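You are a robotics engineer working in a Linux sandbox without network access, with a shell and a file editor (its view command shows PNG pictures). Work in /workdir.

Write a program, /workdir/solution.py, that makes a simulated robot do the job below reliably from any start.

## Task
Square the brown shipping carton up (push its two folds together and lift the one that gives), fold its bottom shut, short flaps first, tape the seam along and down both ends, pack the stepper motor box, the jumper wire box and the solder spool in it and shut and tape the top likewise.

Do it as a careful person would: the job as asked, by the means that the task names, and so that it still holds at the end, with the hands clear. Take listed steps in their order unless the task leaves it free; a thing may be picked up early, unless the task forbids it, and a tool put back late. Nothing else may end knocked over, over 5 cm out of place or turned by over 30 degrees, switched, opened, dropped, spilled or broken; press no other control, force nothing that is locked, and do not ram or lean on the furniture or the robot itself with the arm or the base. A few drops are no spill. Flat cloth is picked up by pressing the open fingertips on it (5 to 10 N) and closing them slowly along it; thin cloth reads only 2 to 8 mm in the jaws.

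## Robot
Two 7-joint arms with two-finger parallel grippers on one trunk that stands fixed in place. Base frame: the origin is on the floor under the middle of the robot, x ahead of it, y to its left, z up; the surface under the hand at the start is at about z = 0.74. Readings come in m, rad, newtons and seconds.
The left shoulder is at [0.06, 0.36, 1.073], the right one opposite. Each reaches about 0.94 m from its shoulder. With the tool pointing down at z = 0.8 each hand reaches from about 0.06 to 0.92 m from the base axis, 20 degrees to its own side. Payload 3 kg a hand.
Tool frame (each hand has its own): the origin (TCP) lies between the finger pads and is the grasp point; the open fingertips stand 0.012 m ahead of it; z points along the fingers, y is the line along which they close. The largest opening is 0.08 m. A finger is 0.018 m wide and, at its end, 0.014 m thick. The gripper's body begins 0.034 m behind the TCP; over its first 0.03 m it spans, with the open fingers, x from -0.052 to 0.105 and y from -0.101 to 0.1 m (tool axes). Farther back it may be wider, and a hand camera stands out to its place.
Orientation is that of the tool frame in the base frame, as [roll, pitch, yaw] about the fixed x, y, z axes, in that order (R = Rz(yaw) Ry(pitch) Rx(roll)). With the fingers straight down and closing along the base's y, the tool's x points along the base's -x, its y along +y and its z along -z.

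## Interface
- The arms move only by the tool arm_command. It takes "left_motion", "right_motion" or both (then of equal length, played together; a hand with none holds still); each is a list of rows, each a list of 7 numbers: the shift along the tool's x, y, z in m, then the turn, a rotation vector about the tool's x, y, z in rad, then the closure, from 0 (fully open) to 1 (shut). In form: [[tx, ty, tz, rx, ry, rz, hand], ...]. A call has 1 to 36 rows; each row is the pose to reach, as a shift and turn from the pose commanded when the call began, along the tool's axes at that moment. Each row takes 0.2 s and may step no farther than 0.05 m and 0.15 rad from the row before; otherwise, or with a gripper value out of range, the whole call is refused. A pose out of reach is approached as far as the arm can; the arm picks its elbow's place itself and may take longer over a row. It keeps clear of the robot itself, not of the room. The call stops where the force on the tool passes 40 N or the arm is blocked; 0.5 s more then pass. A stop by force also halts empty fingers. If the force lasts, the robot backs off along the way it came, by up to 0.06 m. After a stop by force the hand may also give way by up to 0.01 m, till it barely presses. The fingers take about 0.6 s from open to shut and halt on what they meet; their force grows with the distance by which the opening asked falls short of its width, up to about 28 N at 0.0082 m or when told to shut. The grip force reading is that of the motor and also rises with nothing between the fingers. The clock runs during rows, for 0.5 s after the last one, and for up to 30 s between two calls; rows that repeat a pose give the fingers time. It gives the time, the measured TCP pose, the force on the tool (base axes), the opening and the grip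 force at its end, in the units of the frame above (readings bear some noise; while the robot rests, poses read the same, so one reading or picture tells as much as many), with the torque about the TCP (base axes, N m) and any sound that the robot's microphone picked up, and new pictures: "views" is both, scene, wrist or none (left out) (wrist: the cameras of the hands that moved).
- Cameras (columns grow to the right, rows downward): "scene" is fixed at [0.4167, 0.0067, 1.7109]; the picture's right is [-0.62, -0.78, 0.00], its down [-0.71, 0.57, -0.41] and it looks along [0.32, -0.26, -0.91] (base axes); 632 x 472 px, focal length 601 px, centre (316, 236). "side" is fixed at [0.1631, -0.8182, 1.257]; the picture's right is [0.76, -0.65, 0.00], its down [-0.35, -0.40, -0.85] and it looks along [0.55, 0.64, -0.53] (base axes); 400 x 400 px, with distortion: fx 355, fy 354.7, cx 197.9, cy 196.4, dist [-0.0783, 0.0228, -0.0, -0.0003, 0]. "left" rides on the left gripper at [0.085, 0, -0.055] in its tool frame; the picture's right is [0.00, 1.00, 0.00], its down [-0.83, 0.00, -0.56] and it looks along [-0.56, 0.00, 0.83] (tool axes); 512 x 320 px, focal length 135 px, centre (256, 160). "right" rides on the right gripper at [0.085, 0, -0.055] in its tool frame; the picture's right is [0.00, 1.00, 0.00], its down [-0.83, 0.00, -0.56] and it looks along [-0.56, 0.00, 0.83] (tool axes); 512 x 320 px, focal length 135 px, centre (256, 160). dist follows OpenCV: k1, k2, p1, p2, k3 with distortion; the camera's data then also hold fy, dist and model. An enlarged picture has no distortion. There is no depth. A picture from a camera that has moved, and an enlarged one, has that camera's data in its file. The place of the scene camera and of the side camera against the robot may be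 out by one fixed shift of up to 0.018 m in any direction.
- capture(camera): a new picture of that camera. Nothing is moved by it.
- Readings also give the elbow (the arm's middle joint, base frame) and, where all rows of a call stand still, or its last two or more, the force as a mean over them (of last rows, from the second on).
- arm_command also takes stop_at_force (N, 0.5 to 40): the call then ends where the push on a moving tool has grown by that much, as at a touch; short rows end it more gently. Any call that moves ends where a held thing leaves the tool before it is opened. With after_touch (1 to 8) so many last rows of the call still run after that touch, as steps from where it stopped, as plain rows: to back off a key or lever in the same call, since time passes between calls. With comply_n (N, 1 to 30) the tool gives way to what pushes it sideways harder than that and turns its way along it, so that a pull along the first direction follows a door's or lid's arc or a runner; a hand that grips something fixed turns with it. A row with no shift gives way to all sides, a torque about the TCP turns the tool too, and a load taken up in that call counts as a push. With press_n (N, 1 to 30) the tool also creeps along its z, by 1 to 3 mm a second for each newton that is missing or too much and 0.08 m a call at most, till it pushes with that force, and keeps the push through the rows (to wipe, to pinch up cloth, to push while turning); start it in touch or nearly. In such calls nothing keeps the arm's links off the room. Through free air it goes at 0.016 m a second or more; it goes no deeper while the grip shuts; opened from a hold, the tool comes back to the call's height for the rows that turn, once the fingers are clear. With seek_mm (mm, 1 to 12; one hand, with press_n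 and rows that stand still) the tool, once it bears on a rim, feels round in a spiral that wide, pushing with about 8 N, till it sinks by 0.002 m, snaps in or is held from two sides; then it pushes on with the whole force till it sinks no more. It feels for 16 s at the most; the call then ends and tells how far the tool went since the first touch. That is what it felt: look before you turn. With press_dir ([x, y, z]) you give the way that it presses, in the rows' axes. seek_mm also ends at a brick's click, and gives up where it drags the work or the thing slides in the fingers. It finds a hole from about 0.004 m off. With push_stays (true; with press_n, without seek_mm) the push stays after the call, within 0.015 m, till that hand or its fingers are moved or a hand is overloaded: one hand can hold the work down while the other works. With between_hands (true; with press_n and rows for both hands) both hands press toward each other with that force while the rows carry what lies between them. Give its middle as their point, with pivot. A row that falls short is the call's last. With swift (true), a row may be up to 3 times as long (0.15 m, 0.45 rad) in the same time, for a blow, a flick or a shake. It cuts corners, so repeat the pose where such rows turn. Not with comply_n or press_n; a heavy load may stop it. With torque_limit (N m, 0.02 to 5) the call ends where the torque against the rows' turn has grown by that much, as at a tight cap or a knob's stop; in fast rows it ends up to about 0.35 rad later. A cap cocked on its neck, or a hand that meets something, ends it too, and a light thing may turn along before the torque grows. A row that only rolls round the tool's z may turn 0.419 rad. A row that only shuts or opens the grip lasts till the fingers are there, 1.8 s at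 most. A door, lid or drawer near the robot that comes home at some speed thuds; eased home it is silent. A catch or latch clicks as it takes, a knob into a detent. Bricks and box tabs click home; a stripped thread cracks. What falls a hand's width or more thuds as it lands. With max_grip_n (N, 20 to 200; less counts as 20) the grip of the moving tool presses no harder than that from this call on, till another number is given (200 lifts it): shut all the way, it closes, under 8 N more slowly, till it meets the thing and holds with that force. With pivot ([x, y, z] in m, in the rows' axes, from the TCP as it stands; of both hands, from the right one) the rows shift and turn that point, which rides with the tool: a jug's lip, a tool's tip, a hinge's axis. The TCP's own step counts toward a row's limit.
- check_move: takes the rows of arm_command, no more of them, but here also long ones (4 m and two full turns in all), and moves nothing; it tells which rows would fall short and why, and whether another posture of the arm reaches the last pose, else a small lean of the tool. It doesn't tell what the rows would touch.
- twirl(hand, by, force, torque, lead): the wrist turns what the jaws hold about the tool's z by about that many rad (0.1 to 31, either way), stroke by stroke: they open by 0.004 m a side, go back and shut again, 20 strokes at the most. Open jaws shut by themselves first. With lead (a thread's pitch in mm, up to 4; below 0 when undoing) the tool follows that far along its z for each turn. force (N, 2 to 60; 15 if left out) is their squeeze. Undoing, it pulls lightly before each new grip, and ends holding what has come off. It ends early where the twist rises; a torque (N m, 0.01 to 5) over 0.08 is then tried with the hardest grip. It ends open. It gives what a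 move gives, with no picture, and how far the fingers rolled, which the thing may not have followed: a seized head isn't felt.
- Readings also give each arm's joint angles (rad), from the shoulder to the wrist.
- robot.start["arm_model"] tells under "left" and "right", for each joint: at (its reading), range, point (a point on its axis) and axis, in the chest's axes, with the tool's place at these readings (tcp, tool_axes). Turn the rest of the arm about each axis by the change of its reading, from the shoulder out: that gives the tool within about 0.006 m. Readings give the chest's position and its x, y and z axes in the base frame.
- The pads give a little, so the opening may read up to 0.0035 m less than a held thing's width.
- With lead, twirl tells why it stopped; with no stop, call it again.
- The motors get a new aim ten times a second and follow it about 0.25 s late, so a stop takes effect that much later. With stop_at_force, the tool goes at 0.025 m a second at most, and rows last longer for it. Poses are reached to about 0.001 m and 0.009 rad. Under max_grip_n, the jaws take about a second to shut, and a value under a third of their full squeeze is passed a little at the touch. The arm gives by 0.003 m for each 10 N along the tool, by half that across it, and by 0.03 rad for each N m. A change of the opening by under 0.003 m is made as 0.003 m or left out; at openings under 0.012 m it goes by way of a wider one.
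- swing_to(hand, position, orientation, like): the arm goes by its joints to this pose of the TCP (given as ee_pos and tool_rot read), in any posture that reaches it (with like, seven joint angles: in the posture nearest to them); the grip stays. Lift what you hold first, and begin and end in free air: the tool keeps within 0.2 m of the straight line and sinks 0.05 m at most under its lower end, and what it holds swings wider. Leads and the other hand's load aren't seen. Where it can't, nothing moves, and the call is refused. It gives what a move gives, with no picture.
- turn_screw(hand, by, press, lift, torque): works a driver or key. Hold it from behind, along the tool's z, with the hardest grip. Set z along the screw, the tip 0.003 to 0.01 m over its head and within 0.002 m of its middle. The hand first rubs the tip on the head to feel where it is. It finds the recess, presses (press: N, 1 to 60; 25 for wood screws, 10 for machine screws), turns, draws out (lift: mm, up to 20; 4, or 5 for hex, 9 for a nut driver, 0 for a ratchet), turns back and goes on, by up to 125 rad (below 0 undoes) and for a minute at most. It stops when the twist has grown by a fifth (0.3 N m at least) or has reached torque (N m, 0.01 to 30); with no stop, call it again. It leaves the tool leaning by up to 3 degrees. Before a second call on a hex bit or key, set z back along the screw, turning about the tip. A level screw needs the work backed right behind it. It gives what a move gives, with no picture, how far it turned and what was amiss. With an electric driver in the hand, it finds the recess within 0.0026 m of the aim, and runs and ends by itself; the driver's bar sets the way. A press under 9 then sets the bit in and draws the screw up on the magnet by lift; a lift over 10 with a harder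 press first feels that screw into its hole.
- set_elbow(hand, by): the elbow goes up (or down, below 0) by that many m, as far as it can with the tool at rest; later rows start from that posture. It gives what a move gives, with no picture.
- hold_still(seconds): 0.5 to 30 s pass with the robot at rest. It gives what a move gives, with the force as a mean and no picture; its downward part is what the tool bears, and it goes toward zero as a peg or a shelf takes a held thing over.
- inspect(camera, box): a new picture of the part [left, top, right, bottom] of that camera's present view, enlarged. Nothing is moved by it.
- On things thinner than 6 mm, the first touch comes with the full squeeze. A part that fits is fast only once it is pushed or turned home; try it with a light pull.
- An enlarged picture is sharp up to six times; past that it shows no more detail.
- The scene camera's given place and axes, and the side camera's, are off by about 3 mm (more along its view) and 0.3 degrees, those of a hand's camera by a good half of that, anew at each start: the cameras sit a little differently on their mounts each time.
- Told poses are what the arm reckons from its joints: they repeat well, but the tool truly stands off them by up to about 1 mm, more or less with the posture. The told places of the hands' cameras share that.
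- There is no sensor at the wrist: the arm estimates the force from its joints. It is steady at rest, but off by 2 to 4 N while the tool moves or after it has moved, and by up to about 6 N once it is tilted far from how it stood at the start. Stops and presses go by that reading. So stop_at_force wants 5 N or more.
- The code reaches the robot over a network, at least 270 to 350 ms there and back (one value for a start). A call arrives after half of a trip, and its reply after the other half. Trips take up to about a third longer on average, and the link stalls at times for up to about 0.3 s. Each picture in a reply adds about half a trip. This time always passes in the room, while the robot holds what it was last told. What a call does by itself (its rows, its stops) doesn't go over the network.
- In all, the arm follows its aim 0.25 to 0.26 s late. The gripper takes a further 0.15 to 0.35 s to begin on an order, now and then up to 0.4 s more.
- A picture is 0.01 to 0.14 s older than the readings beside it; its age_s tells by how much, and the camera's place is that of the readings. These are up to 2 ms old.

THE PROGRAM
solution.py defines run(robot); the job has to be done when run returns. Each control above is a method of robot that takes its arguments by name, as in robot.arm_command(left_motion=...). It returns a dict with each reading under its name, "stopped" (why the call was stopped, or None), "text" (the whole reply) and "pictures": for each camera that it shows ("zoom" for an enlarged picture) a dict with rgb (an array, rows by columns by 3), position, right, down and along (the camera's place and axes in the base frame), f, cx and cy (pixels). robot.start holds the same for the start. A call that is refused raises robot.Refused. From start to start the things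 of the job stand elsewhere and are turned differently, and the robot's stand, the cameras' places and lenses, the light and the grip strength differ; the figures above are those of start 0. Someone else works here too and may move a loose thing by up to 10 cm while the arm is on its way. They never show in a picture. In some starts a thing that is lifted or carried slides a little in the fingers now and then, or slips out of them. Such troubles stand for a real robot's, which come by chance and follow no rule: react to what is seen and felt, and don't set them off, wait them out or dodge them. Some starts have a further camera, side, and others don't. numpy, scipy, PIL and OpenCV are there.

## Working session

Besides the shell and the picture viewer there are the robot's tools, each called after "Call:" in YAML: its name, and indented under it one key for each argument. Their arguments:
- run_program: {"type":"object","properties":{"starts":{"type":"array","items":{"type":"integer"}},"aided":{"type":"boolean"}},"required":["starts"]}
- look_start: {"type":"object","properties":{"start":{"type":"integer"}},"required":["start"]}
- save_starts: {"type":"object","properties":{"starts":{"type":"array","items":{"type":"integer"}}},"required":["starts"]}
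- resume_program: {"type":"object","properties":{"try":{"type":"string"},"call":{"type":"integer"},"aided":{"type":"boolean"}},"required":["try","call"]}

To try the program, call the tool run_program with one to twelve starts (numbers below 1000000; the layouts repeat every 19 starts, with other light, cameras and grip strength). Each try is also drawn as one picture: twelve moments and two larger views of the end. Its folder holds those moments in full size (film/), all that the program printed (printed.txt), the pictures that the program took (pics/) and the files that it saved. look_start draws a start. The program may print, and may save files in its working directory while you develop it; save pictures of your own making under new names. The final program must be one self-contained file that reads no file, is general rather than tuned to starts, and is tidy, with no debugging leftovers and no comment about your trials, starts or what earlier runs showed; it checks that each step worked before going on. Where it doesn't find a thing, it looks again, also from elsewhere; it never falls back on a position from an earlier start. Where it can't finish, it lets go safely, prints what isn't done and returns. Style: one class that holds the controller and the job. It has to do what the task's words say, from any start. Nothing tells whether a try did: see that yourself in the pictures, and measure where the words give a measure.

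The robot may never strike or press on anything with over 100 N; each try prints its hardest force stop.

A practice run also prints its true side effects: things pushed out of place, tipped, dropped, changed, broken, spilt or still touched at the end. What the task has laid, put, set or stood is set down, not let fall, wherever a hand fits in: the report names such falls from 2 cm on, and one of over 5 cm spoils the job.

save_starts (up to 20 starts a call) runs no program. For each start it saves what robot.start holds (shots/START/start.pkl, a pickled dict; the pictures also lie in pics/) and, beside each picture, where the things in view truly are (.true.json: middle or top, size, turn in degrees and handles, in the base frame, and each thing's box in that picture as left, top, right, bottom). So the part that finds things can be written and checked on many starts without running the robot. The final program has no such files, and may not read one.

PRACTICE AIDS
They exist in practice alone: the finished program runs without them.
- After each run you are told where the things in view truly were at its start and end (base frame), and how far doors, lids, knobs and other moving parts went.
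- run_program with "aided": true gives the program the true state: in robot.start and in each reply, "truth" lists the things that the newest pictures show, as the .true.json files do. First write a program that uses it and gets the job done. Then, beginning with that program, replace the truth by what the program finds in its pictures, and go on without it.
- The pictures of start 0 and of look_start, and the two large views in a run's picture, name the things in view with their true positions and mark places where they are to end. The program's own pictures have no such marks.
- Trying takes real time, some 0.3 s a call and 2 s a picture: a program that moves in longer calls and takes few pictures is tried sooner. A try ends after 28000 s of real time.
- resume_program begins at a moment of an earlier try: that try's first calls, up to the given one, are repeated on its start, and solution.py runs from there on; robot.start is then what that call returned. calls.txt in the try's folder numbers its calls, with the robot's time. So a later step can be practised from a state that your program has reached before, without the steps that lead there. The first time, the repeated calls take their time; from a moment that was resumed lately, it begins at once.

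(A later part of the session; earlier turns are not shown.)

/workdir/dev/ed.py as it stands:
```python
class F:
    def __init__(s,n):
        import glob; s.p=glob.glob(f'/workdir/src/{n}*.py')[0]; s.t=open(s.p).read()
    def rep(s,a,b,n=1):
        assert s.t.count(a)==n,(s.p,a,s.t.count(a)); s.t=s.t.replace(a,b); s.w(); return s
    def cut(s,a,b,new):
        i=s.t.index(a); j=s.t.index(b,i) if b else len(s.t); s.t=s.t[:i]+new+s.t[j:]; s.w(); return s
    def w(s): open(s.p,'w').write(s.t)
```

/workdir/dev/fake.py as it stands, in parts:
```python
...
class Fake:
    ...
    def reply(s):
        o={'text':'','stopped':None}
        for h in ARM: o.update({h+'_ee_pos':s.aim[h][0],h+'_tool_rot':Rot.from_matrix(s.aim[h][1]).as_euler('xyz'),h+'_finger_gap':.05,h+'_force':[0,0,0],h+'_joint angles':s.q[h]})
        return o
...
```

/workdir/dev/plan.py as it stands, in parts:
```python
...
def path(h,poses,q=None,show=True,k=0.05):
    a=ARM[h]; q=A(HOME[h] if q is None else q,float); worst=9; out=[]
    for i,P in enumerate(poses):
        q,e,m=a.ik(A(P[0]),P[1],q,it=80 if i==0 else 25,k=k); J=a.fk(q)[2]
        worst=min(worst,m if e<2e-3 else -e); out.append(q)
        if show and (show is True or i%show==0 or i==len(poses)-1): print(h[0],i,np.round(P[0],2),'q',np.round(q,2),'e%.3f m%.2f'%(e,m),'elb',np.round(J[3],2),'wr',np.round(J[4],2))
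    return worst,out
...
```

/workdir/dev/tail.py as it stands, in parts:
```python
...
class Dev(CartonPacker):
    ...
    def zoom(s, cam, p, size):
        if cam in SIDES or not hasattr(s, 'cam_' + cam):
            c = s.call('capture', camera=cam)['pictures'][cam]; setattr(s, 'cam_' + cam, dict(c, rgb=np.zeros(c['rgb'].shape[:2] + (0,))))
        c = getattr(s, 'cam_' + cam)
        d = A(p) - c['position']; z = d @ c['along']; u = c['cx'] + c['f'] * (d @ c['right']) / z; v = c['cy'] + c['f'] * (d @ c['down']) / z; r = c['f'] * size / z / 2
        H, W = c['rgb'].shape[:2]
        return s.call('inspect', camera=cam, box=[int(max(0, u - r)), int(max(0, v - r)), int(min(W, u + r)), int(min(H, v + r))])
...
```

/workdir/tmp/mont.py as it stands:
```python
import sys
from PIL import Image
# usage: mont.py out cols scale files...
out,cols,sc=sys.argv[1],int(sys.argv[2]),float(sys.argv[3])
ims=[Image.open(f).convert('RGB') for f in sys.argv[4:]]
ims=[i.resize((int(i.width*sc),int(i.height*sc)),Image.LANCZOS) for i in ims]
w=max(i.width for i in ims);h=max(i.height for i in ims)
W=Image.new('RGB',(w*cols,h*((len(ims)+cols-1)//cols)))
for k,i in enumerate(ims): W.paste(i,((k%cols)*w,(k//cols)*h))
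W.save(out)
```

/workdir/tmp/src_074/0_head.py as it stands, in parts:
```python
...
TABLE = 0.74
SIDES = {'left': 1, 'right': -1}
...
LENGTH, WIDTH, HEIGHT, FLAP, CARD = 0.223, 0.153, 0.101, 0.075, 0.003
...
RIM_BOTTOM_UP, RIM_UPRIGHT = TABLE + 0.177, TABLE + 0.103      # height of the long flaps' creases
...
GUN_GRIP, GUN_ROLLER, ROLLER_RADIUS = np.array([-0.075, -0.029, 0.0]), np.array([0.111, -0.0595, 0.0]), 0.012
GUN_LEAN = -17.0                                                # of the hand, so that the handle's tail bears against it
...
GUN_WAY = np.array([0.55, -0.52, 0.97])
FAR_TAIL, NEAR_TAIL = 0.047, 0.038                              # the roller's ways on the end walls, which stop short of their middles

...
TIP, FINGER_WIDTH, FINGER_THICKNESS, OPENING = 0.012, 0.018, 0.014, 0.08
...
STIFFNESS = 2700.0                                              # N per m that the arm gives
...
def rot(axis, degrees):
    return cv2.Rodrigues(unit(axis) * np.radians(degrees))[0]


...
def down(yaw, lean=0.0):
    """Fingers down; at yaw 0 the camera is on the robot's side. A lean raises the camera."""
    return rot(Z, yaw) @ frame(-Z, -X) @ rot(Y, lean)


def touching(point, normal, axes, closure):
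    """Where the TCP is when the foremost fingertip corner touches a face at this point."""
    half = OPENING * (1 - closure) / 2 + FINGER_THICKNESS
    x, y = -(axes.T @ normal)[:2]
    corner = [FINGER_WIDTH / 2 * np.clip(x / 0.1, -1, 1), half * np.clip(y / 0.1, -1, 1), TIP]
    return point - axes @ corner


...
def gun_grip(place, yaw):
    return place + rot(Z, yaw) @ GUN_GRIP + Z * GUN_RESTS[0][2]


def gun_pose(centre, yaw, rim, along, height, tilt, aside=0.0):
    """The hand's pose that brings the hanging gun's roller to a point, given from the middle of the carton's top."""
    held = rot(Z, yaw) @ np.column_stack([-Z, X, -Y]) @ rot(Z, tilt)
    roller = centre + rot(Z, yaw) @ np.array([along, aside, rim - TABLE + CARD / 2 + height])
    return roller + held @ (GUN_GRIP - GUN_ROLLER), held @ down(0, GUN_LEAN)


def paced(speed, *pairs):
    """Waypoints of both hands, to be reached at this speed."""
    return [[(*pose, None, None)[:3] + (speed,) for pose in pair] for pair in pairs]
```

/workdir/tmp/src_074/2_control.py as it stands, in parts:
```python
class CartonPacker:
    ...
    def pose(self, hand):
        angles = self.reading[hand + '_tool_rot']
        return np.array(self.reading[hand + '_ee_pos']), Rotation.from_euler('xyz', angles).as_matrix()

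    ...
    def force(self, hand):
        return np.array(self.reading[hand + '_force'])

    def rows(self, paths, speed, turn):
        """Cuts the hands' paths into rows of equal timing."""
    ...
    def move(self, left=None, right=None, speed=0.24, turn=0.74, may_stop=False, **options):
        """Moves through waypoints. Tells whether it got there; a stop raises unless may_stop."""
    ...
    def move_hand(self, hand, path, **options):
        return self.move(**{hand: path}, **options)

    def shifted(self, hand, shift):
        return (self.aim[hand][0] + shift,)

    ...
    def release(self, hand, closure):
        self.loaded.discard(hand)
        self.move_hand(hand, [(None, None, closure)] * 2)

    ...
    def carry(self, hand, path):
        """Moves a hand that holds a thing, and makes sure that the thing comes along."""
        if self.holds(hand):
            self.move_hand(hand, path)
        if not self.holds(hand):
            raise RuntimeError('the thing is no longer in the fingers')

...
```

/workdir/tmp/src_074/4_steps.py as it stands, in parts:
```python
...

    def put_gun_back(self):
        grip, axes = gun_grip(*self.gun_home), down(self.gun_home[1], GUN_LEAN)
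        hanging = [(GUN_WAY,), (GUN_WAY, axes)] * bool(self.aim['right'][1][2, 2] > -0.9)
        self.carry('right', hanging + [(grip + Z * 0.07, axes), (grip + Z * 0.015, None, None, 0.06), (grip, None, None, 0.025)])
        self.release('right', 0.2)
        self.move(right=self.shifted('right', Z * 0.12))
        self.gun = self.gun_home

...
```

Call:
resume_program:
  try: "074_start19"
  call: 221
  aided: true

```text
start 19: the program ran to its end; ended at 448 s after 38 calls; force stops 0; side effects: none; picture: runs/076_start19/film.png
truly, at the start (base frame, m): stepper motor box middle [0.596, -0.104, 0.764], turned 104.0 degrees; brown shipping carton inside top [0.626, -0.296, 0.818], turned -155.0 degrees; jumper wire box middle [0.719, 0.111, 0.755], turned -30.0 degrees; solder spool middle [0.747, -0.013, 0.755], turned 143.0 degrees; brown shipping carton back bottom flap middle [0.471, -0.318, 0.751], turned to 0.0 degrees (shut 90.0, open 0.0); brown shipping carton right bottom flap middle [0.441, -0.337, 0.744], turned to -0.0 degrees (shut 90.0, open 0.0); brown shipping carton back wall middle [0.508, -0.399, 0.751], turned to 178.0 degrees (shut 90.0, open 0.0); brown shipping carton back top flap middle [0.545, -0.48, 0.751], turned to 0.0 degrees (shut 90.0, open 0.0); brown shipping carton front bottom flap middle [0.607, -0.256, 0.742], turned to 0.0 degrees (shut 90.0, open 0.0); brown shipping carton left bottom flap middle [0.641, -0.245, 0.748], turned to 0.0 degrees (shut 90.0, open 0.0); brown shipping carton left wall middle [0.676, -0.322, 0.748], turned to 2.0 degrees (shut 90.0, open 0.0); brown shipping carton front top flap middle [0.681, -0.417, 0.742], turned to 0.0 degrees (shut 90.0, open 0.0); brown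 shipping carton left top flap middle [0.712, -0.399, 0.748], turned to 0.0 degrees (shut 90.0, open 0.0)
truly, at the end (base frame, m): brown shipping carton middle [0.558, 0.034, 0.866], turned -158.0 degrees; stepper motor box middle [0.74, 0.069, 0.764], turned -45.0 degrees; brown shipping carton inside top [0.587, -0.037, 0.911], turned -158.0 degrees; jumper wire box middle [0.779, 0.2, 0.755], turned -90.0 degrees; solder spool middle [0.681, 0.21, 0.755], turned -72.0 degrees; brown shipping carton right bottom flap middle [0.516, -0.067, 0.909], turned to 96.4 degrees (shut 90.0, open 0.0); brown shipping carton front bottom flap middle [0.573, -0.001, 0.917], turned to 90.4 degrees (shut 90.0, open 0.0); brown shipping carton right wall middle [0.481, -0.08, 0.866], turned to 87.4 degrees (shut 90.0, open 0.0); brown shipping carton back bottom flap middle [0.596, -0.075, 0.917], turned to 90.4 degrees (shut 90.0, open 0.0); brown shipping carton back wall middle [0.61, -0.11, 0.866], turned to 92.6 degrees (shut 90.0, open 0.0); brown shipping carton left bottom flap middle [0.652, -0.009, 0.91], turned to 94.4 degrees (shut 90.0, open 0.0); brown shipping carton front top flap middle [0.559, 0.034, 0.778], turned to 1.3 degrees (shut 90.0, open 0.0); brown shipping carton right top flap middle [0.48, -0.08, 0.782], turned to -0.1 degrees (shut 90.0, open 0.0); purple resistor block middle [0.662, 0.368, 0.765], turned -90.0 degrees; brown shipping carton left wall middle [0.688, 0.004, 0.866], turned to 87.4 degrees (shut 90.0, open 0.0); brown shipping carton back top flap middle [0.61, -0.109, 0.778], turned to 1.5 degrees (shut 90.0, open 0.0)
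truly, parts that move: brown shipping carton back bottom flap turns from 90 (shut) to 0 (open) degrees: 0 at the start, 0 to 90.6 on the way, 90.4 at the end; brown shipping carton right bottom flap turns from 90 (shut) to 0 (open) degrees: -0 at the start, -0 to 161.7 on the way, 96.4 at the end; brown shipping carton back wall turns from 90 (shut) to 0 (open) degrees: 178 at the start, 48.6 to 178 on the way, 92.6 at the end; brown shipping carton back top flap turns from 90 (shut) to 0 (open) degrees: 0 at the start, 0 to 1.7 on the way, 1.5 at the end; brown shipping carton front bottom flap turns from 90 (shut) to 0 (open) degrees: 0 at the start, 0 to 90.5 on the way, 90.4 at the end; brown shipping carton left bottom flap turns from 90 (shut) to 0 (open) degrees: 0 at the start, -0.1 to 156.4 on the way, 94.4 at the end; brown shipping carton left wall turns from 90 (shut) to 0 (open) degrees: 2 at the start, 2 to 131.4 on the way, 87.4 at the end; brown shipping carton front top flap turns from 90 (shut) to 0 (open) degrees: 0 at the start, 0 to 1.3 on the way, 1.3 at the end
```

```bash
cd /workdir; cut -c1-170 runs/076_start19/log.txt | head -30; ls runs/076_start19/pics | grep zoom.png; cat dev/pic.py; python3 - <<'E'
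import glob,cv2,numpy as np
fs=sorted(glob.glob('runs/076_start19/pics/*zoom.png'))[-3:]
ims=[cv2.resize(cv2.imread(f),(400,300)) for f in fs]; cv2.imwrite('tmp/m.png',np.hstack(ims))
E
```

```text
grasp 21.3
#222 t367 roll |r e[2,0,1] F[1,0,-1] gap23.9 heard: rip
   PROBE (0.125, -0.03, 2, -7.5) tilt1.0 roller[127, 6, -25]
#224 t369 roll |r e[2,-1,0] F[1,1,-1] gap24.2 heard: rip
   PROBE (0.125, -0.015, 5, -9) tilt4.1 roller[127, 3, -10]
#226 t374 roll |r e[0,0,1] F[-2,0,2] gap22.1
   PROBE (0.091, 0.01, 20) tilt20.0 roller[93, 4, 13]
#228 t376 main |r e[0,0,3] F[-3,0,7] gap22.1 heard: rip
#229 t380 main |l e[0,0,0] F[-2,0,-1]
#230 t382 main |l e[-1,-1,6] F[-4,-1,11]
#231 t388 roll |r e[0,0,1] F[-2,0,4] gap22.6 heard: rip, rip, rip, rip
   PROBE (-0.113, 0.007, 58) tilt60.0 roller[-109, 1, 12]
#233 t393 roll |r e[-1,0,-1] F[-9,-1,1] gap23.4 LIM q[-0.08,-0.15,0.12,2.95,1.52,1.56,-1.06] heard: rip
   PROBE (-0.125, -0.028, 73, 7.5) tilt74.9 roller[-128, -5, -23]
#235 t395 roll |r e[-2,0,-1] F[-8,-2,2] gap23.7 LIM q[-0.08,-0.08,0.12,2.93,1.51,1.56,-1.14]
   PROBE (-0.125, -0.044, 73, 9) tilt75.5 roller[-128, -5, -38]
#237 t400 roll |r e[0,0,0] F[-4,0,1] gap22.6 heard: rip, snap
   PROBE (-0.11900000000000001, -0.038, 38) tilt35.2 roller[-130, -6, -41]
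#239 t404 main |r e[0,0,-1] F[-1,0,0] gap22.1
#240 t406 main |l e[0,0,0] F[-1,-2,-2]
#241 t414 put_gun_back |r e[0,0,1] F[-1,-1,1] gap22.1
#242 t415 release |r e[0,0,0] F[0,0,1]
#243 t417 put_gun_back |r e[0,0,-1] F[0,0,1]
#244 t420 go_home |l e[1,0,0] F[-1,0,-1] |r e[0,0,0] F[0,0,0]
#245 t423 go_home |l e[1,0,-1] F[0,-1,0]
#246 t426 go_home |r e[0,0,-1] F[0,1,1]
#247 t428 walls |r e[0,1,0] F[-1,0,1]
#250 t430 walls |r e[0,-1,0] F[0,1,1]
#251 t436 walls |r e[0,0,-1] F[0,1,0]
#252 t437 walls |r e[0,-1,0] F[0,-1,0]
290_zoom.png
295_zoom.png
301_zoom.png
import glob,sys,subprocess
"""pic.py run cols scale calls...: montage of the pictures taken by these calls"""
d=sorted(glob.glob(f'/workdir/runs/{sys.argv[1]}*'),key=len)[0]
fs=[f for f in sorted(glob.glob(d+'/pics/*.png')) if not f.split('/')[-1].startswith('000')]
pc=[int(c[0]) for c in (l.split() for l in open(d+'/calls.txt') if l[0].isdigit()) if c[3] in('inspect','capture')]
pc=pc[len(pc)-len(fs):]
subprocess.run(['python3','/workdir/tmp/mont.py','/workdir/tmp/m.png',sys.argv[2],sys.argv[3]]+[fs[pc.index(int(c))] for c in sys.argv[4:]])
```

View /workdir/tmp/m.png

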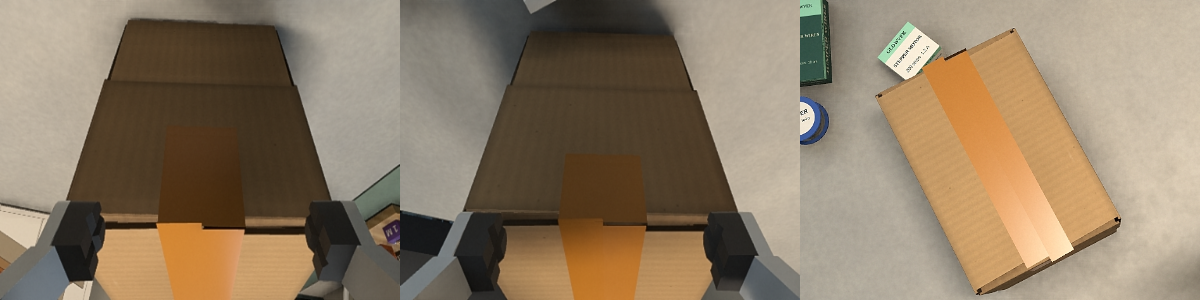

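```bash
cd /workdir; sed -n '360,385p;515,603p' runs/074_start19/log.txt | grep -av "go_home\|standing" | cut -c1-175 | head -90
```

```text
#430 t854 hold_flaps_s |l e[0,0,5] F[-3,2,9]
#431 t857 take_gun |r e[0,-1,0] F[1,0,2]
   m432 meas r q89 (0.699,-0.626,34,0,0,0) d8 tape gun err(3,1,-0.5)
#433 t860 take_gun |r e[0,0,0] F[0,0,2]
#434 t862 seize |r e[0,0,0] F[0,0,2] gap22.1
#435 t864 take_gun |r e[0,0,0] F[0,0,-3] gap22.1
#436 t869 run_tape |r e[0,0,0] F[-3,0,1] gap22.1
!! Starting over, since a move was cut short (stopped in row 6 (right hand): the held thing left the tool; the commanded pose is now the measured one).
#437 t872 run_tape |r e[0,0,0] F[-4,0,4] gap0.0 stopped in row 6 (right hand): the held thing left the tool; the commanded pose is now the measured one
#438 t874 back_off |l e[-1,1,0] F[-1,-2,-1] |r e[0,0,0] F[-3,0,4]
   m443 meas sr q0 (1.283,-1.284,140,0,0,0) d880 tape gun err(646,-1019,-40.9)
#444 t884 locate |r e[0,0,0] F[0,1,0]
   s445 scene q81 (0.640,-0.264,181,0,0,0) tape gun err(3,1,0.4)
   m447 meas sr q76 (0.638,-0.264,181,0,0,0) d1 tape gun err(2,1,0.4)
#448 t889 slide_gun |r e[0,0,0] F[0,-1,2]
   m449 conf r q64 (0.639,-0.261,181,0,0,0) d2 tape gun err(2,3,0.4)
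#450 t892 slide_gun |r e[1,0,2] F[0,0,6]
!! Starting over, since a move was cut short (stopped in row 2 (right hand): the force on the tool passed its limit at 40 N (the readings are from after the stop); the command
#451 t893 slide_gun |r e[0,0,0] F[0,-1,5] stopped in row 2 (right hand): the force on the tool passed its limit at 40 N (the readings are from after the stop); the commanded p
#452 t897 back_off |l e[0,1,0] F[0,-1,-1] |r e[0,1,0] F[0,0,2]
   m456 meas sr q76 (0.640,-0.263,181,0,0,0) d1 tape gun err(2,1,0.4)
#607 t1242 take_gun |r e[0,0,0] F[-1,-1,1]
#608 t1244 seize |r e[0,1,-1] F[0,0,1] gap22.1
#609 t1245 take_gun |r e[0,0,0] F[-1,-1,-2] gap22.1
#610 t1251 run_tape |r e[0,0,0] F[-3,-1,0] gap22.1
!! Starting over, since a move was cut short (stopped in row 9 (right hand): the held thing left the tool; the commanded pose is now the measured one).
#611 t1254 run_tape |r e[0,0,0] F[-4,-1,4] gap0.0 heard: thud stopped in row 9 (right hand): the held thing left the tool; the commanded pose is now the measured one
#612 t1257 back_off |l e[0,0,-1] F[1,-3,-2] |r e[0,0,0] F[-3,-1,4]
   m617 meas sr q0 (1.230,-0.971,303,0,0,0) d631 tape gun err(502,-672,121.6) tilt90 dz17
#618 t1267 locate |r e[0,0,0] F[-1,0,0]
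   s619 scene q84 (0.729,-0.270,181,270,23,0) tape gun err(2,0,0.4) tilt90 dz17
   m621 meas sr q81 (0.728,-0.269,181,270,23,0) d1 tape gun err(2,1,0.1) tilt90 dz17
#622 t1271 topple_gun |r e[-1,0,0] F[0,0,1]
   m623 conf r q90 (0.727,-0.269,181,270,23,0) d1 tape gun err(0,1,0.1) tilt90 dz17
#624 t1274 topple_gun |r e[0,0,0] F[0,0,1]
#625 t1276 topple_gun |r e[0,0,0] F[0,1,1] gap53.8
#626 t1284 topple_gun |r e[1,0,0] F[1,2,-4] gap53.8
#627 t1285 release |r e[0,0,0] F[2,3,-1]
#628 t1289 topple_gun |r e[0,1,0] F[-1,0,0]
   m632 meas sr q82 (0.603,-0.439,166,0,0,0) d10 tape gun err(1,1,0.3)
#633 t1296 slide_gun |r e[0,0,0] F[0,-1,0]
   m634 conf r q64 (0.603,-0.440,166,0,0,0) d1 tape gun err(2,1,0.3)
#635 t1300 slide_gun |r e[0,0,2] F[-1,0,5]
#636 t1302 slide_gun |r e[0,1,2] F[-2,2,5]
#637 t1303 slide_gun |r e[0,1,0] F[0,-2,-1]
   m641 meas sr q84 (0.602,-0.517,169,0,0,0) d4 tape gun err(2,3,-0.8)
#642 t1313 steer_gun |r e[0,0,1] F[0,0,2]
   m643 conf r q90 (0.599,-0.518,169,0,0,0) d4 tape gun err(-1,2,-0.8)
#644 t1316 steer_gun |r e[0,0,-1] F[-1,-1,1]
#645 t1318 steer_gun |r e[0,0,0] F[-2,-1,2] gap22.1
#646 t1326 steer_gun |r e[0,0,-1] F[-1,0,0] gap22.1
#647 t1327 steer_gun |r e[0,0,-1] F[-1,-1,1] gap22.1
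#648 t1328 release |r e[0,0,-1] F[-1,-1,1]
#649 t1330 steer_gun |r e[0,0,0] F[-1,-1,1]
   m653 meas sr q83 (0.608,-0.518,4,0,0,0) d9 tape gun err(9,-0,-1.3)
#657 t1341 hold_flaps_s |l e[1,1,0] F[1,-2,-1]
#661 t1345 hold_flaps_s |l e[0,0,0] F[0,-1,0]
#662 t1348 hold_flaps_s |l e[0,-1,5] F[-2,-1,10]
#663 t1350 take_gun |r e[-1,-1,0] F[-1,0,0]
   m664 meas r q89 (0.604,-0.517,4,0,0,0) d5 tape gun err(5,1,-0.6)
#665 t1353 take_gun |r e[0,1,0] F[0,0,1]
#666 t1355 seize |r e[0,1,0] F[0,0,0] gap22.1
#667 t1357 take_gun |r e[-1,0,0] F[-1,0,-3] gap22.1
#668 t1362 run_tape |r e[0,0,0] F[-4,0,-1] gap22.1
#669 t1366 run_tape |r e[0,0,1] F[-4,0,0] gap22.1
#670 t1369 roll |r e[1,-1,0] F[1,0,0] gap22.6
#671 t1370 roll |r e[0,0,0] F[-3,-1,0] gap22.1
#672 t1373 roll |r e[1,-1,0] F[1,0,-2] gap22.9 heard: rip, rip
#673 t1378 roll |r e[0,0,0] F[-3,-2,2] gap22.1
#674 t1378 run_tape |r e[0,1,2] F[-3,-1,6] gap22.1 heard: snap, rip
#675 t1383 run_tape |l e[0,1,0] F[-1,-2,-1]
#676 t1384 run_tape |l e[0,0,6] F[-1,-2,12]
#677 t1390 roll |r e[-1,0,1] F[-3,0,5] gap22.4 LIM q[0.65,-0.66,-0.02,3.04,2.26,0.83,-0.49] heard: rip, rip, rip, rip
!! Starting over, since a move was cut short (a pose is out of reach).
#678 t1393 roll |r e[0,0,0] F[-3,0,0] gap22.1 LIM q[1.28,-0.77,-0.7,3.03,2.39,0.59,-1.01] right hand out of reach (row 8: the arm would meet the robot's body; short by 0.004 m
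#679 t1394 put_gun_back |r e[0,0,0] F[-3,0,0] gap22.1 LIM q[1.28,-0.77,-0.7,3.03,2.39,0.59,-1.01] right hand out of reach (row 1: the arm would meet the robot's body; short by
#680 t1395 put_gun_back |r e[0,0,0] F[-3,0,0] gap22.1 LIM q[1.28,-0.77,-0.7,3.03,2.39,0.59,-1.01] right hand out of reach (row 1: the arm would meet the robot's body; short by
#681 t1397 back_off |l e[-1,1,0] F[0,0,-1] |r e[-1,1,0] F[-3,0,5] LIM q[1.32,-1.01,-0.51,2.9,2.43,0.22,-0.86] heard: snap, thud
   m686 meas sr q0 (1.133,-0.440,41,270,0,0) d534 tape gun err(830,-392,-150.3) tilt90 dz-81
#687 t1410 locate |r e[0,0,0] F[0,0,1]
   s688 scene q83 (0.325,-0.045,195,270,-25,0) tape gun err(-2,-1,4.4) tilt90 dz-81
   m690 meas sr q63 (0.342,-0.047,210,270,-25,0) d17 tape gun err(15,-4,18.6) tilt90 dz-81
#691 t1415 topple_gun |r e[1,-1,0] F[-1,0,1]
   m692 conf r q50 (0.438,-0.009,210,270,-25,0) d103 tape gun err(111,34,18.6) tilt90 dz-81
!! Starting over, since the thing has been moved.
#693 t1419 back_off |l e[0,0,0] F[-1,-1,-1] |r e[0,0,0] F[0,0,1]
   m697 meas sr q64 (0.346,-0.047,-146,270,-25,0) d4 tape gun err(19,-4,22.5) tilt90 dz-81
#698 t1427 topple_gun |r e[0,0,0] F[0,0,0]
   m699 conf r q52 (0.479,0.008,-146,270,-25,0) d144 tape gun err(152,51,22.5) tilt90 dz-81
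!! Starting over, since the thing has been moved.
```

```bash
cd /workdir; grep -n "gun_pose\|FAR_TAIL\|NEAR_TAIL" -r src dev/*.py tmp/f*.py | cut -c1-120; python3 - <<'E'
import sys; sys.path.insert(0,'dev')
from ed import F
F('0').cut("def gun_pose(", "def paced(", '''def gun_pose(top, yaw, along, height, tilt, wind=0.0, aside=0.0, shorter=0.0):
    """The hand's pose that brings the hanging gun's roller to a point, given from the middle of the carton's top.

    The hand is wound on about its grip, so that the jaws press the roller on a wall like a spring.
    """
    held = rot(Z, yaw) @ np.column_stack([-Z, X, -Y]) @ rot(Z, tilt)
    roller = top + rot(Z, yaw) @ np.array([along, aside, height])
    return roller + held @ (GUN_GRIP - GUN_ROLLER + X * shorter), held @ rot(Z, wind) @ down(0, GUN_LEAN)


''').rep("FAR_TAIL, NEAR_TAIL = 0.047, 0.038                              # the roller's ways on the end walls, which stop short of their middles",
"TAIL = 0.045                                                    # the roller's way on an end wall, which stops short of its middle")
F('4').cut("    def put_gun_back(self):", None, '''    def gun_off_carton(self):
        """Waypoints that take the hanging gun off the carton, wherever its roller is."""
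        (centre, yaw), (tcp, axes) = self.carton, self.aim['right']
        roller = tcp + axes @ down(0, GUN_LEAN).T @ (GUN_ROLLER - GUN_GRIP)
        along, aside, height = (roller - centre) @ rot(Z, yaw)
        out, clear = rot(Z, yaw) @ X * np.sign(along) * 0.02, RIM_BOTTOM_UP - TABLE + 0.04
        return [(tcp + out, None, None, 0.06), (tcp + out + Z * max(0, clear - height),),
                gun_pose(centre, yaw, np.clip(along, -0.05, 0.05), clear, 0, aside=-0.23)] * bool(aside > -0.18)

    def put_gun_back(self):
        grip, axes = gun_grip(*self.gun_home), down(self.gun_home[1], GUN_LEAN)
        hanging = self.gun_off_carton() + [(GUN_WAY,), (GUN_WAY, axes)] if self.aim['right'][1][2, 2] > -0.9 else []
        self.carry('right', hanging + [(grip + Z * 0.07, axes), (grip + Z * 0.015, None, None, 0.06), (grip, None, None, 0.025)])
        self.release('right', 0.2)
        self.move(right=self.shifted('right', Z * 0.12))
        self.gun = self.gun_home

    def steady_carton(self, top, yaw):
        """The left hand makes way for the gun and presses on the carton's edge instead."""
        axes = rot(Z, yaw)
        tool = axes @ down(-90, -35)
        edge = touching(top + axes @ np.array([0.02, WIDTH / 2 - 0.015, 0]), Z, tool, 0)
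        self.move(left=[self.shifted('left', Z * 0.04 - axes @ X * 0.02), (top + axes @ np.array([-0.1, 0.14, 0.08]),),
                        (edge + axes @ Y * 0.06 + Z * 0.05, tool, 0), (edge + Z * 0.012,)])
        self.move(left=(edge - Z * 0.006,), speed=0.03)

    def run_tape(self, centre, yaw, rim):
        """Rolls tape up the far wall, along the seam and down the near wall, and cuts it there.

        The seam counts as taped if the tape was heard to run all the way in one piece.
        """
        top = centre + Z * (rim - TABLE + CARD / 2)
        end, radius, gun = (LENGTH + CARD) / 2, ROLLER_RADIUS, partial(gun_pose, top, yaw)
        wall = end + radius

        def roll(*poses, speed=0.03):
            self.heard = ''
            self.move(right=[gun(*pose) for pose in poses], speed=speed, turn=0.25)
            return self.heard

        self.carry('right', [(GUN_WAY,), (GUN_WAY, gun(0, 0, 0)[1])])
        self.carry('right', [gun(0.05, 0.03, 0, aside=-0.2), gun(wall + 0.023, 0.03, 0) + (None, 0.12), gun(wall + 0.018, -TAIL, 0)])
        weight = self.force('right')[2]
        for wind in (5, 7, 9):
            if 'rip' in roll((wall, -TAIL, 0), (wall, -TAIL, 0, -wind), (wall, -0.022, 3, -wind - 3)):
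                break
            roll((wall + 0.012, -0.022, 3), (wall + 0.012, -TAIL, 0), speed=0.06)
        else:
            raise RuntimeError('the tape does not take hold')
        seam = roll((wall, -0.015, 5, -wind - 4), (wall, -0.004, 8, -4), (end + 0.002, 0.004, 14), (end, radius, 18),
                    (end - 0.022, radius, 20), (end - 0.022, radius - 0.002, 20))
        gun = partial(gun, shorter=np.clip((7 + weight - self.force('right')[2]) / STIFFNESS, -0.004, 0.003))
        seam += roll((end - 0.022, radius - 0.002, 20), speed=0.02)
        self.steady_carton(top, yaw)
        seam += roll((0.03, 0.008, 28), (0.04 - end, 0.007, 42), (-end, 0.007, 58), speed=0.07)
        seam += roll((-end - 0.008, 0.006, 60), (-wall - 0.004, 0.001, 66), (-wall - 0.004, -0.004, 72))
        for wind in (3, 6, 9):
            seam += roll((-wall, -0.009, 73, wind), (-wall, -0.02, 73, wind + 1))
            if 'rip' in roll((-wall, -TAIL, 73, wind + 3)):
                self.taped = rim if seam.count('rip') > 3 and 'snap' not in seam else None
                break
            roll((-wall - 0.006, -TAIL, 73), (-wall - 0.006, -0.009, 73), speed=0.06)
        roll((-wall, -TAIL, 60, 2), (-wall, 0.002 - TAIL, 48, 2))
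        for out, tilt in ((0.006, 38), (0.004, 30), (0.002, 22)):
            if 'snap' in roll((-end - out, 0.007 - TAIL, tilt)):
                break
''')
E
sed -n '/def tape_seam/,/def turn_upright/p' src/6_job.py
```

```text
src/0_head.py:29:FAR_TAIL, NEAR_TAIL = 0.047, 0.038                              # the roller's ways on the end walls, w
src/0_head.py:182:def gun_pose(centre, yaw, rim, along, height, tilt, aside=0.0):
src/4_steps.py:278:            return gun_pose(centre, yaw, rim, along, height + sag, tilt, aside)
src/4_steps.py:286:        self.carry('right', [gun(0.05, 0.03, 0, -0.2), gun(end + 0.035, 0.03, 0) + (None, 0.12), gun(
src/4_steps.py:289:            if 'rip' in roll((end + out, -FAR_TAIL, 0), (end + out, -0.03, 3)):
src/4_steps.py:291:            roll((end + 0.025, -0.03, 3), (end + 0.025, -FAR_TAIL, 0), speed=0.06)
src/4_steps.py:306:        roll((-end - 0.002, -NEAR_TAIL, 65))
src/4_steps.py:309:            self.move(right=gun(-end - out, -NEAR_TAIL, tilt), turn=0.3)
src/4_steps.py:314:        self.move(right=[gun(-end - 0.04, -NEAR_TAIL, tilt) + (None, 0.06), gun(-end - 0.04, 0.03, 30
dev/_x.py:5:    c, yaw = b.carton; b.take_gun(); g = lambda *a: gun_pose(c, yaw, rim, *a)
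dev/e.py:28:        tcp, tool = gun_pose(centre, yaw, rim, along, height + sag, tilt, aside)
dev/e.py:47:    b.move(right=[gun(-end - 0.04, -NEAR_TAIL, 38) + (None, 0.06), gun(-end - 0.04, 0.03, 30), gun(-0.05, 0.
dev/lib3.py:5:    c, yaw = b.carton; b.take_gun(); g = lambda *a: gun_pose(c, yaw, rim, *a)
dev/x21.py:8:    def gun(along, height, tilt, aside=0.0): return gun_pose(centre, yaw, rim, along, height + sag, tilt, a
dev/x32.py:5:    c, yaw = b.carton; b.take_gun(); g = lambda *a: gun_pose(c, yaw, rim, *a)
    def tape_seam(self, rim):
        if not self.lay_gun_ready(rim):
            return False
        if self.taped == rim and (np.linalg.norm(self.gun[0] - self.gun_home[0]) > 0.025 or abs(self.gun[1] - self.gun_home[1]) > 15):
            self.take_gun()
            return self.put_gun_back()
        self.go_home()
        centre, yaw, _, _, long = self.find_standing(rim, (88, 40), (88, 88))
        if long > 75 and self.taped == rim:
            return True
        self.hold_flaps_shut(centre, yaw, rim)
        self.take_gun()
        self.run_tape(centre, yaw, rim)
        self.put_gun_back()

    def turn_upright(self):
```

```bash
cd /workdir; python3 - <<'E'
import sys; sys.path.insert(0,'dev')
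from ed import F
F('6').rep("""        self.run_tape(centre, yaw, rim)
        self.put_gun_back()
""","""        self.run_tape(centre, yaw, rim)
        self.put_gun_back()
        self.move(left=self.shifted('left', Z * 0.1))
""")
E
sed -n '1,/== 1 /p' runs/074_start25/log.txt | grep -av "go_home\|alig" | cut -c1-175 | head -120
```

```text
== 0 square the carton up @6 t5
#7 t8 locate |l e[0,0,0] F[0,0,0] |r e[0,0,0] F[2,-1,1]
   s8 scene q99 (0.470,-0.224,48) flat car err(-2,-6,-0.3)
   m10 meas lr q97 (0.475,-0.219,49) d7 flat car err(3,-1,-0.1)
#12 t12 locate |l e[0,0,0] F[0,0,0]
   s13 scene q94 (0.756,-0.119,337) jumper w err(8,0,0.5)
   m14 meas l q92 (0.747,-0.115,337) d9 jumper w err(-1,4,-0.1)
#15 t15 locate |l e[0,0,0] F[0,0,0]
   s16 scene q73 (0.748,0.115,0) solder s err(8,3,0.0)
   m17 meas l q85 (0.739,0.114,0) d9 solder s err(-1,2,0.0)
#18 t17 locate |l e[0,0,0] F[0,0,0]
   s19 scene q89 (0.535,0.090,62) stepper  err(5,3,-0.5)
   m20 meas l q93 (0.530,0.089,62) d5 stepper  err(-0,2,-0.1)
#21 t28 reach_in |l e[-1,0,1] F[0,1,1] |r e[-1,0,0] F[1,-1,2]
   m22 take l q86 (0.748,-0.118,337) d3 jumper w err(0,1,0.0)
#23 t30 take_item |l e[0,0,0] F[-1,0,-1]
#24 t33 seize |l e[0,0,0] F[-1,0,0] gap47.3
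#25 t34 take_item |l e[0,0,0] F[0,0,-2] gap47.3
#26 t37 shift_item |l e[0,0,0] F[0,2,1] gap47.3
#27 t39 set_down |l e[0,0,0] F[-1,0,1] gap47.3 stopped in row 6 (left hand): the force on the tool changed by as much as was asked; the commanded pose now lies on the row's li
#28 t41 release |l e[0,0,0] F[-1,0,2]
#29 t43 set_down |l e[0,1,0] F[0,0,0]
   m34 meas lr q97 (0.475,-0.219,49) d0 flat car err(3,-1,0.1)
   m36 meas l q94 (0.779,0.211,-375) d1 jumper w err(-2,2,0.2)
   m37 meas l q86 (0.739,0.114,0) d0 solder s err(-1,2,0.0)
   m38 meas l q93 (0.529,0.090,62) d1 stepper  err(-1,3,-0.4)
#39 t59 reach_in |l e[0,-1,0] F[0,-2,0] |r e[0,0,0] F[0,0,3]
   m40 take l q49 (0.557,0.055,-18) d44 stepper  err(-8,12,-79.1)
!! Starting over, since the stepper motor box has been moved.
#41 t62 back_off |l e[0,0,0] F[-1,-2,-1] |r e[0,0,0] F[0,0,1]
   m46 meas lr q97 (0.475,-0.219,49) d1 flat car err(3,-1,-0.1)
   m48 meas l q93 (0.780,0.211,-375) d0 jumper w err(-1,2,0.2)
   m49 meas l q86 (0.739,0.114,0) d0 solder s err(-1,2,0.0)
   m50 meas l q91 (0.569,0.039,60) d64 stepper  err(-1,2,-0.5)
#51 t74 reach_in |l e[-1,-1,-1] F[-3,0,1] |r e[0,0,0] F[0,0,2]
   m52 take l q93 (0.567,0.038,60) d2 stepper  err(-3,1,-0.5)
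#53 t76 take_item |l e[0,0,0] F[-1,-3,1]
#54 t79 seize |l e[0,0,0] F[0,-3,1] gap49.3
#55 t80 take_item |l e[0,0,0] F[-1,-3,-5] gap49.3
#56 t85 shift_item |l e[0,0,0] F[0,-2,-2] gap49.3
#57 t87 set_down |l e[0,0,0] F[-1,-1,-1] gap49.3 stopped in row 6 (left hand): the force on the tool changed by as much as was asked; the commanded pose now lies on the row's 
#58 t88 release |l e[-1,1,0] F[0,-2,1]
#59 t90 set_down |l e[-1,1,0] F[1,-1,-1]
   m64 meas lr q97 (0.475,-0.219,48) d1 flat car err(2,-1,-0.3)
   m66 meas l q94 (0.779,0.211,-375) d1 jumper w err(-2,2,0.2)
   m67 meas l q85 (0.738,0.114,0) d1 solder s err(-2,2,0.0)
   m68 meas l q66 (0.743,0.042,-404) d7 stepper  err(-5,4,0.8)
#69 t105 reach_in |l e[0,0,0] F[-1,0,-1] |r e[0,0,0] F[0,0,0]
   m70 take l q84 (0.748,0.039,-403) d6 stepper  err(0,1,1.6)
#71 t107 take_item |l e[0,0,0] F[-2,0,1]
#72 t110 seize |l e[0,0,0] F[-2,0,0] gap49.7
#73 t111 take_item |l e[0,0,0] F[-2,0,-4] gap49.7
!! Starting over, since a move was cut short (a pose is out of reach).
#74 t112 shift_item |l e[0,0,0] F[0,0,-3] gap49.7 left hand out of reach (row 3: the arm is stretched; short by 0.0 m and 0.087 rad)
#75 t114 put_item_bac |l e[0,0,0] F[-1,2,-3] gap49.7 left hand out of reach (row 3: the arm is stretched; short by 0.011 m and 0.0 rad)
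#76 t115 put_item_bac |l e[0,0,0] F[-2,0,-3] gap49.7 left hand out of reach (row 2: the arm is stretched; short by 0.025 m and 0.0 rad)
#77 t118 back_off |l e[0,0,0] F[-1,0,0] |r e[0,0,0] F[1,1,1] left hand out of reach (row 4: the arm is stretched; short by 0.012 m and 0.0 rad) heard: thud
   m82 meas lr q97 (0.475,-0.218,49) d1 flat car err(3,-0,0.2)
   m84 meas l q94 (0.779,0.211,-375) d0 jumper w err(-2,2,0.0)
   m85 meas l q85 (0.738,0.114,0) d0 solder s err(-2,2,0.0)
   m86 meas l q65 (0.739,0.044,-414) d11 stepper  err(-5,4,0.5)
#87 t131 reach_in |l e[-1,0,-1] F[0,-1,-1] |r e[0,0,0] F[0,0,0]
   m88 take l q71 (0.742,0.045,-413) d3 stepper  err(-2,5,0.8)
#89 t134 take_item |l e[0,0,1] F[-2,-1,1]
#90 t136 seize |l e[0,0,0] F[-3,-1,1] gap55.6
#91 t138 take_item |l e[0,0,-1] F[0,-1,-6] gap55.6
#92 t141 shift_item |l e[0,0,0] F[-1,1,-1] gap55.6
#93 t143 set_down |l e[0,0,0] F[1,-1,-1] gap55.6 stopped in row 6 (left hand): the force on the tool changed by as much as was asked; the commanded pose now lies on the row's 
#94 t145 release |l e[0,0,0] F[1,0,1]
#95 t147 set_down |l e[0,0,-1] F[-1,0,-1]
   m100 meas lr q97 (0.475,-0.218,49) d0 flat car err(3,-0,0.2)
   m102 meas l q94 (0.779,0.211,-375) d0 jumper w err(-2,2,0.1)
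   m103 meas l q85 (0.739,0.114,0) d0 solder s err(-1,2,0.0)
   m104 meas l q79 (0.735,0.046,-133) d16 stepper  err(-11,10,2.5)
#105 t164 reach_in |l e[0,0,1] F[-2,1,-1] |r e[0,0,0] F[0,0,0]
   m106 take l q85 (0.745,0.038,-135) d13 stepper  err(-1,2,-0.2)
!! Starting over, since the stepper motor box has been moved.
#107 t167 back_off |l e[0,0,0] F[-2,2,0] |r e[0,0,0] F[0,1,1]
   m112 meas lr q97 (0.475,-0.218,49) d0 flat car err(3,-0,0.2)
   m114 meas l q94 (0.779,0.211,-375) d0 jumper w err(-2,2,0.2)
   m115 meas l q85 (0.739,0.114,0) d0 solder s err(-1,2,0.0)
   m116 meas l q79 (0.741,0.041,-136) d8 stepper  err(-5,5,-0.8)
#117 t182 reach_in |l e[0,0,0] F[-1,0,0] |r e[0,0,0] F[0,0,2]
   m118 take l q85 (0.746,0.037,-135) d6 stepper  err(-0,1,-0.0)
#119 t185 take_item |l e[0,0,0] F[-1,1,2]
#120 t187 seize |l e[0,0,0] F[-2,1,3] gap55.6
#121 t188 take_item |l e[0,0,-1] F[-1,1,-5] gap55.6
!! Starting over, since a move was cut short (a pose is out of reach).
#122 t190 shift_item |l e[0,0,0] F[0,0,-2] gap55.6 left hand out of reach (row 3: the arm is stretched; short by 0.001 m and 0.105 rad)
#123 t192 put_item_bac |l e[0,0,0] F[-2,-1,-3] gap55.6 left hand out of reach (row 4: the arm is stretched; short by 0.039 m and 0.0 rad)
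#124 t193 put_item_bac |l e[0,0,0] F[-1,0,-4] gap55.6 left hand out of reach (row 1: the arm is stretched; short by 0.02 m and 0.0 rad)
#125 t195 back_off |l e[0,0,0] F[-1,2,-1] |r e[0,0,0] F[1,-1,0] left hand out of reach (row 4: the arm is stretched; short by 0.02 m and 0.0 rad) heard: thud
   m130 meas lr q97 (0.475,-0.219,48) d1 flat car err(3,-1,-0.2)
   m132 meas l q94 (0.779,0.211,-375) d0 jumper w err(-2,2,0.2)
   m133 meas l q85 (0.739,0.114,0) d0 solder s err(-1,2,0.0)
   m134 meas l q75 (0.742,0.043,-144) d7 stepper  err(-4,6,0.4)
#135 t209 turn_flat |l e[1,0,-1] F[0,0,-1] |r e[0,-1,0] F[0,-1,2]
   m138 conf slr q94 (0.474,-0.219,48) d1 flat car err(2,-1,-0.2)
#139 t213 turn_flat |l e[1,0,4] F[0,2,8] |r e[0,0,5] F[-5,-2,16]
#140 t219 turn_flat |l e[1,-2,4] F[-2,-6,7] |r e[2,-2,5] F[0,-5,12]
#141 t221 turn_flat |l e[0,0,0] F[0,1,0] |r e[1,0,0] F[-1,0,1]
   m146 meas lr q97 (0.554,-0.091,90) d6 flat car err(3,-1,-0.2)
   m148 meas l q94 (0.779,0.211,-375) d0 jumper w err(-2,2,0.0)
   m149 meas l q85 (0.739,0.114,0) d0 solder s err(-1,2,0.0)
   m150 meas l q78 (0.742,0.043,-145) d1 stepper  err(-4,6,-0.5)
#151 t236 square_up |l e[0,0,0] F[0,-1,-1] |r e[0,0,1] F[0,0,2]
   m154 conf slr q95 (0.554,-0.088,90) d3 flat car err(3,2,-0.2)
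#155 t240 square_up |l e[1,2,0] F[0,6,0] |r e[0,-2,0] F[-1,-7,0]
#156 t242 square_up |l e[1,11,0] F[-2,28,5] |r e[0,-11,0] F[0,-28,2]
#157 t244 square_up |l e[2,12,0] F[-1,28,5] |r e[0,-11,1] F[-2,-28,2]
#158 t250 square_up |l e[1,1,0] F[-1,4,-2] |r e[0,-1,1] F[0,-5,2]
#159 t257 square_up |l e[0,0,0] F[-2,-1,-2] |r e[0,1,1] F[0,-4,5]
#161 t263 square_up |r e[0,-1,0] F[0,0,1]
#162 t265 square_up |l e[0,1,-1] F[-1,0,-1] |r e[0,0,0] F[0,0,2]
   m168 meas slr q94 (0.557,0.009,89,82) d11 lying_ca err(5,12,-0.8) T bw:98
== 1 turn it bottom up @168 t275
```

```bash
cd /workdir; python3 - <<'E'
import sys; sys.path.insert(0,'dev')
from ed import F
F('2').rep("""            trouble = reply['stopped'] or ('out of reach' in reply['text'] and 'a pose is out of reach')
            for hand in paths:
                position, axes, self.closure[hand] = rows[hand][first:first + 36][-1]
                self.aim[hand] = self.pose(hand) if trouble else (position, axes)
            if reply['stopped']:
                self.aim = {hand: self.pose(hand) for hand in SIDES}
            if trouble and may_stop:
                return False
            if trouble:
                raise RuntimeError(f'a move was cut short ({trouble})')
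        return True
""","""            for hand in paths:
                position, axes, self.closure[hand] = rows[hand][first:first + 36][-1]
                self.aim[hand] = position, axes
            short = [hand for hand in paths if 'out of reach' in reply['text'] and not self.has_arrived(hand)]
            self.aim.update({hand: self.pose(hand) for hand in (SIDES if reply['stopped'] else short)})
            if (reply['stopped'] or short) and may_stop:
                return False
            if reply['stopped'] or short:
                raise RuntimeError(f'a move was cut short ({reply["stopped"] or "a pose is out of reach"})')
        return True

    def has_arrived(self, hand):
        return all(np.linalg.norm(told - aimed) < limit for told, aimed, limit in zip(self.pose(hand), self.aim[hand], (0.004, 0.04)))
""")
F('6').rep("""                with suppress(RuntimeError):
                    put_back()
        self.loaded.clear()
""","""                with suppress(RuntimeError):
                    put_back()
        for hand in filter(self.holds, SIDES):
            self.move_hand(hand, (np.r_[self.aim[hand][0][:2], TABLE + TIP],), stop_at_force=8, may_stop=True)
        self.loaded.clear()
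""")
E
grep -a "stepper" runs/074_start2[145]/log.txt runs/074_start1*/log.txt runs/074_start2[267]/log.txt| grep -a " m[0-9]* \| s[0-9]* " | awk '{print}' | grep -av "err(-\?[0-3],-\?[0-3]," | cut -c6-120 | head -70
```

```text
074_start21/log.txt:   s21 left q59 (0.295,0.269,316) stepper  err(-553,279,-74.4)
074_start21/log.txt:   s48 left q61 (0.295,0.269,327) stepper  err(-553,279,-62.8)
074_start21/log.txt:   s50 scene q90 (0.852,-0.010,29) stepper  err(4,0,-1.0)
074_start21/log.txt:   s75 left q50 (0.803,0.213,20) stepper  err(-45,223,-10.0)
074_start21/log.txt:   m92 meas l q0 (0.797,0.015,36) d7 stepper  err(-7,-1,6.7)
074_start21/log.txt:   s96 left q58 (0.297,0.269,311) stepper  err(-507,253,-77.8)
074_start21/log.txt:   s99 left q88 (0.800,0.016,25) stepper  err(-4,0,-4.3)
074_start24/log.txt:   s19 scene q93 (0.756,0.021,68) stepper  err(6,1,0.5)
074_start24/log.txt:   m20 meas l q32 (0.727,0.003,162) d34 stepper  err(-23,-17,95.2)
074_start24/log.txt:   s21 left q85 (0.745,0.018,57) stepper  err(-5,-2,-9.5)
074_start24/log.txt:   m22 meas l q78 (0.737,0.023,61) d9 stepper  err(-13,3,-5.6)
074_start24/log.txt:   m40 meas l q87 (0.746,0.020,67) d9 stepper  err(-4,-0,-0.4)
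074_start24/log.txt:   m58 meas l q75 (0.744,0.020,65) d2 stepper  err(-6,-0,-2.3)
074_start25/log.txt:   s19 scene q89 (0.535,0.090,62) stepper  err(5,3,-0.5)
074_start25/log.txt:   m40 take l q49 (0.557,0.055,-18) d44 stepper  err(-8,12,-79.1)
074_start25/log.txt:   m68 meas l q66 (0.743,0.042,-404) d7 stepper  err(-5,4,0.8)
074_start25/log.txt:   m86 meas l q65 (0.739,0.044,-414) d11 stepper  err(-5,4,0.5)
074_start25/log.txt:   m88 take l q71 (0.742,0.045,-413) d3 stepper  err(-2,5,0.8)
074_start25/log.txt:   m104 meas l q79 (0.735,0.046,-133) d16 stepper  err(-11,10,2.5)
074_start25/log.txt:   m116 meas l q79 (0.741,0.041,-136) d8 stepper  err(-5,5,-0.8)
074_start25/log.txt:   m134 meas l q75 (0.742,0.043,-144) d7 stepper  err(-4,6,0.4)
074_start25/log.txt:   m150 meas l q78 (0.742,0.043,-145) d1 stepper  err(-4,6,-0.5)
074_start25/log.txt:   m337 meas sl q80 (0.751,0.039,-144) d9 stepper  err(5,2,0.5)
074_start25/log.txt:   m359 meas sl q79 (0.751,0.040,-143) d0 stepper  err(5,3,1.0)
074_start25/log.txt:   m378 meas sl q80 (0.751,0.040,-143) d0 stepper  err(5,3,1.0)
074_start25/log.txt:   m398 meas sl q80 (0.751,0.040,-143) d0 stepper  err(5,3,1.0)
074_start25/log.txt:   m400 conf l q75 (0.748,0.041,-143) d3 stepper  err(2,4,1.0)
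074_start25/log.txt:   m409 meas sl q66 (0.780,0.150,-144) d6 stepper  err(4,3,-0.4)
074_start25/log.txt:   m411 take l q87 (0.774,0.151,-143) d6 stepper  err(-2,4,0.7)
074_start1/log.txt:   m70 take l q82 (0.719,-0.044,50) d2 stepper  err(-4,3,0.4)
074_start1/log.txt:   m86 meas l q96 (0.770,0.068,-300) d2 stepper  err(-4,1,0.0)
074_start1/log.txt:   m102 meas l q96 (0.770,0.069,-300) d0 stepper  err(-4,2,-0.1)
074_start12/log.txt:   m495 take l q78 (0.742,0.072,-135) d4 stepper  err(3,4,-0.2)
074_start14/log.txt:   s19 scene q94 (0.589,-0.051,41) stepper  err(11,6,-0.5)
074_start14/log.txt:   m291 meas sl q72 (0.742,0.074,-405) d3 stepper  err(2,4,0.2)
074_start14/log.txt:   m321 meas sl q65 (0.744,0.076,-402) d4 stepper  err(4,6,3.0)
074_start14/log.txt:   m364 meas sl q72 (0.741,0.074,-405) d0 stepper  err(1,4,-0.5)
074_start14/log.txt:   m384 meas sl q72 (0.741,0.074,-406) d1 stepper  err(1,4,-0.6)
074_start19/log.txt:   s19 scene q90 (0.598,-0.100,14) stepper  err(2,4,-0.5)
074_start22/log.txt:   m32 meas l q92 (0.552,0.082,153) d0 stepper  err(4,1,-0.4)
074_start22/log.txt:   m316 meas sl q85 (0.746,0.073,-315) d3 stepper  err(5,2,-0.1)
074_start22/log.txt:   m338 meas sl q85 (0.746,0.073,-315) d0 stepper  err(5,2,-0.5)
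074_start22/log.txt:   m358 meas sl q84 (0.746,0.073,-315) d0 stepper  err(5,2,-0.2)
074_start26/log.txt:   s19 scene q93 (0.707,0.067,220) stepper  err(5,-1,0.6)
```

```bash
cd /workdir; python3 - <<'E'
import cv2,numpy as np
fs=['25/m068','25/m104','25/m134','24/m020','24/m022','21/m092','14/m321','25/m409']
ims=[cv2.imread(f'runs/074_start{f}.jpg') for f in fs]
ims=[i[:, k*400:k*400+400] for i in ims for k in range(i.shape[1]//400)][:9]
cv2.imwrite('tmp/m.png',np.vstack([np.hstack(ims[i:i+3]) for i in (0,3,6)]))
E
```

```text
(no output)
```

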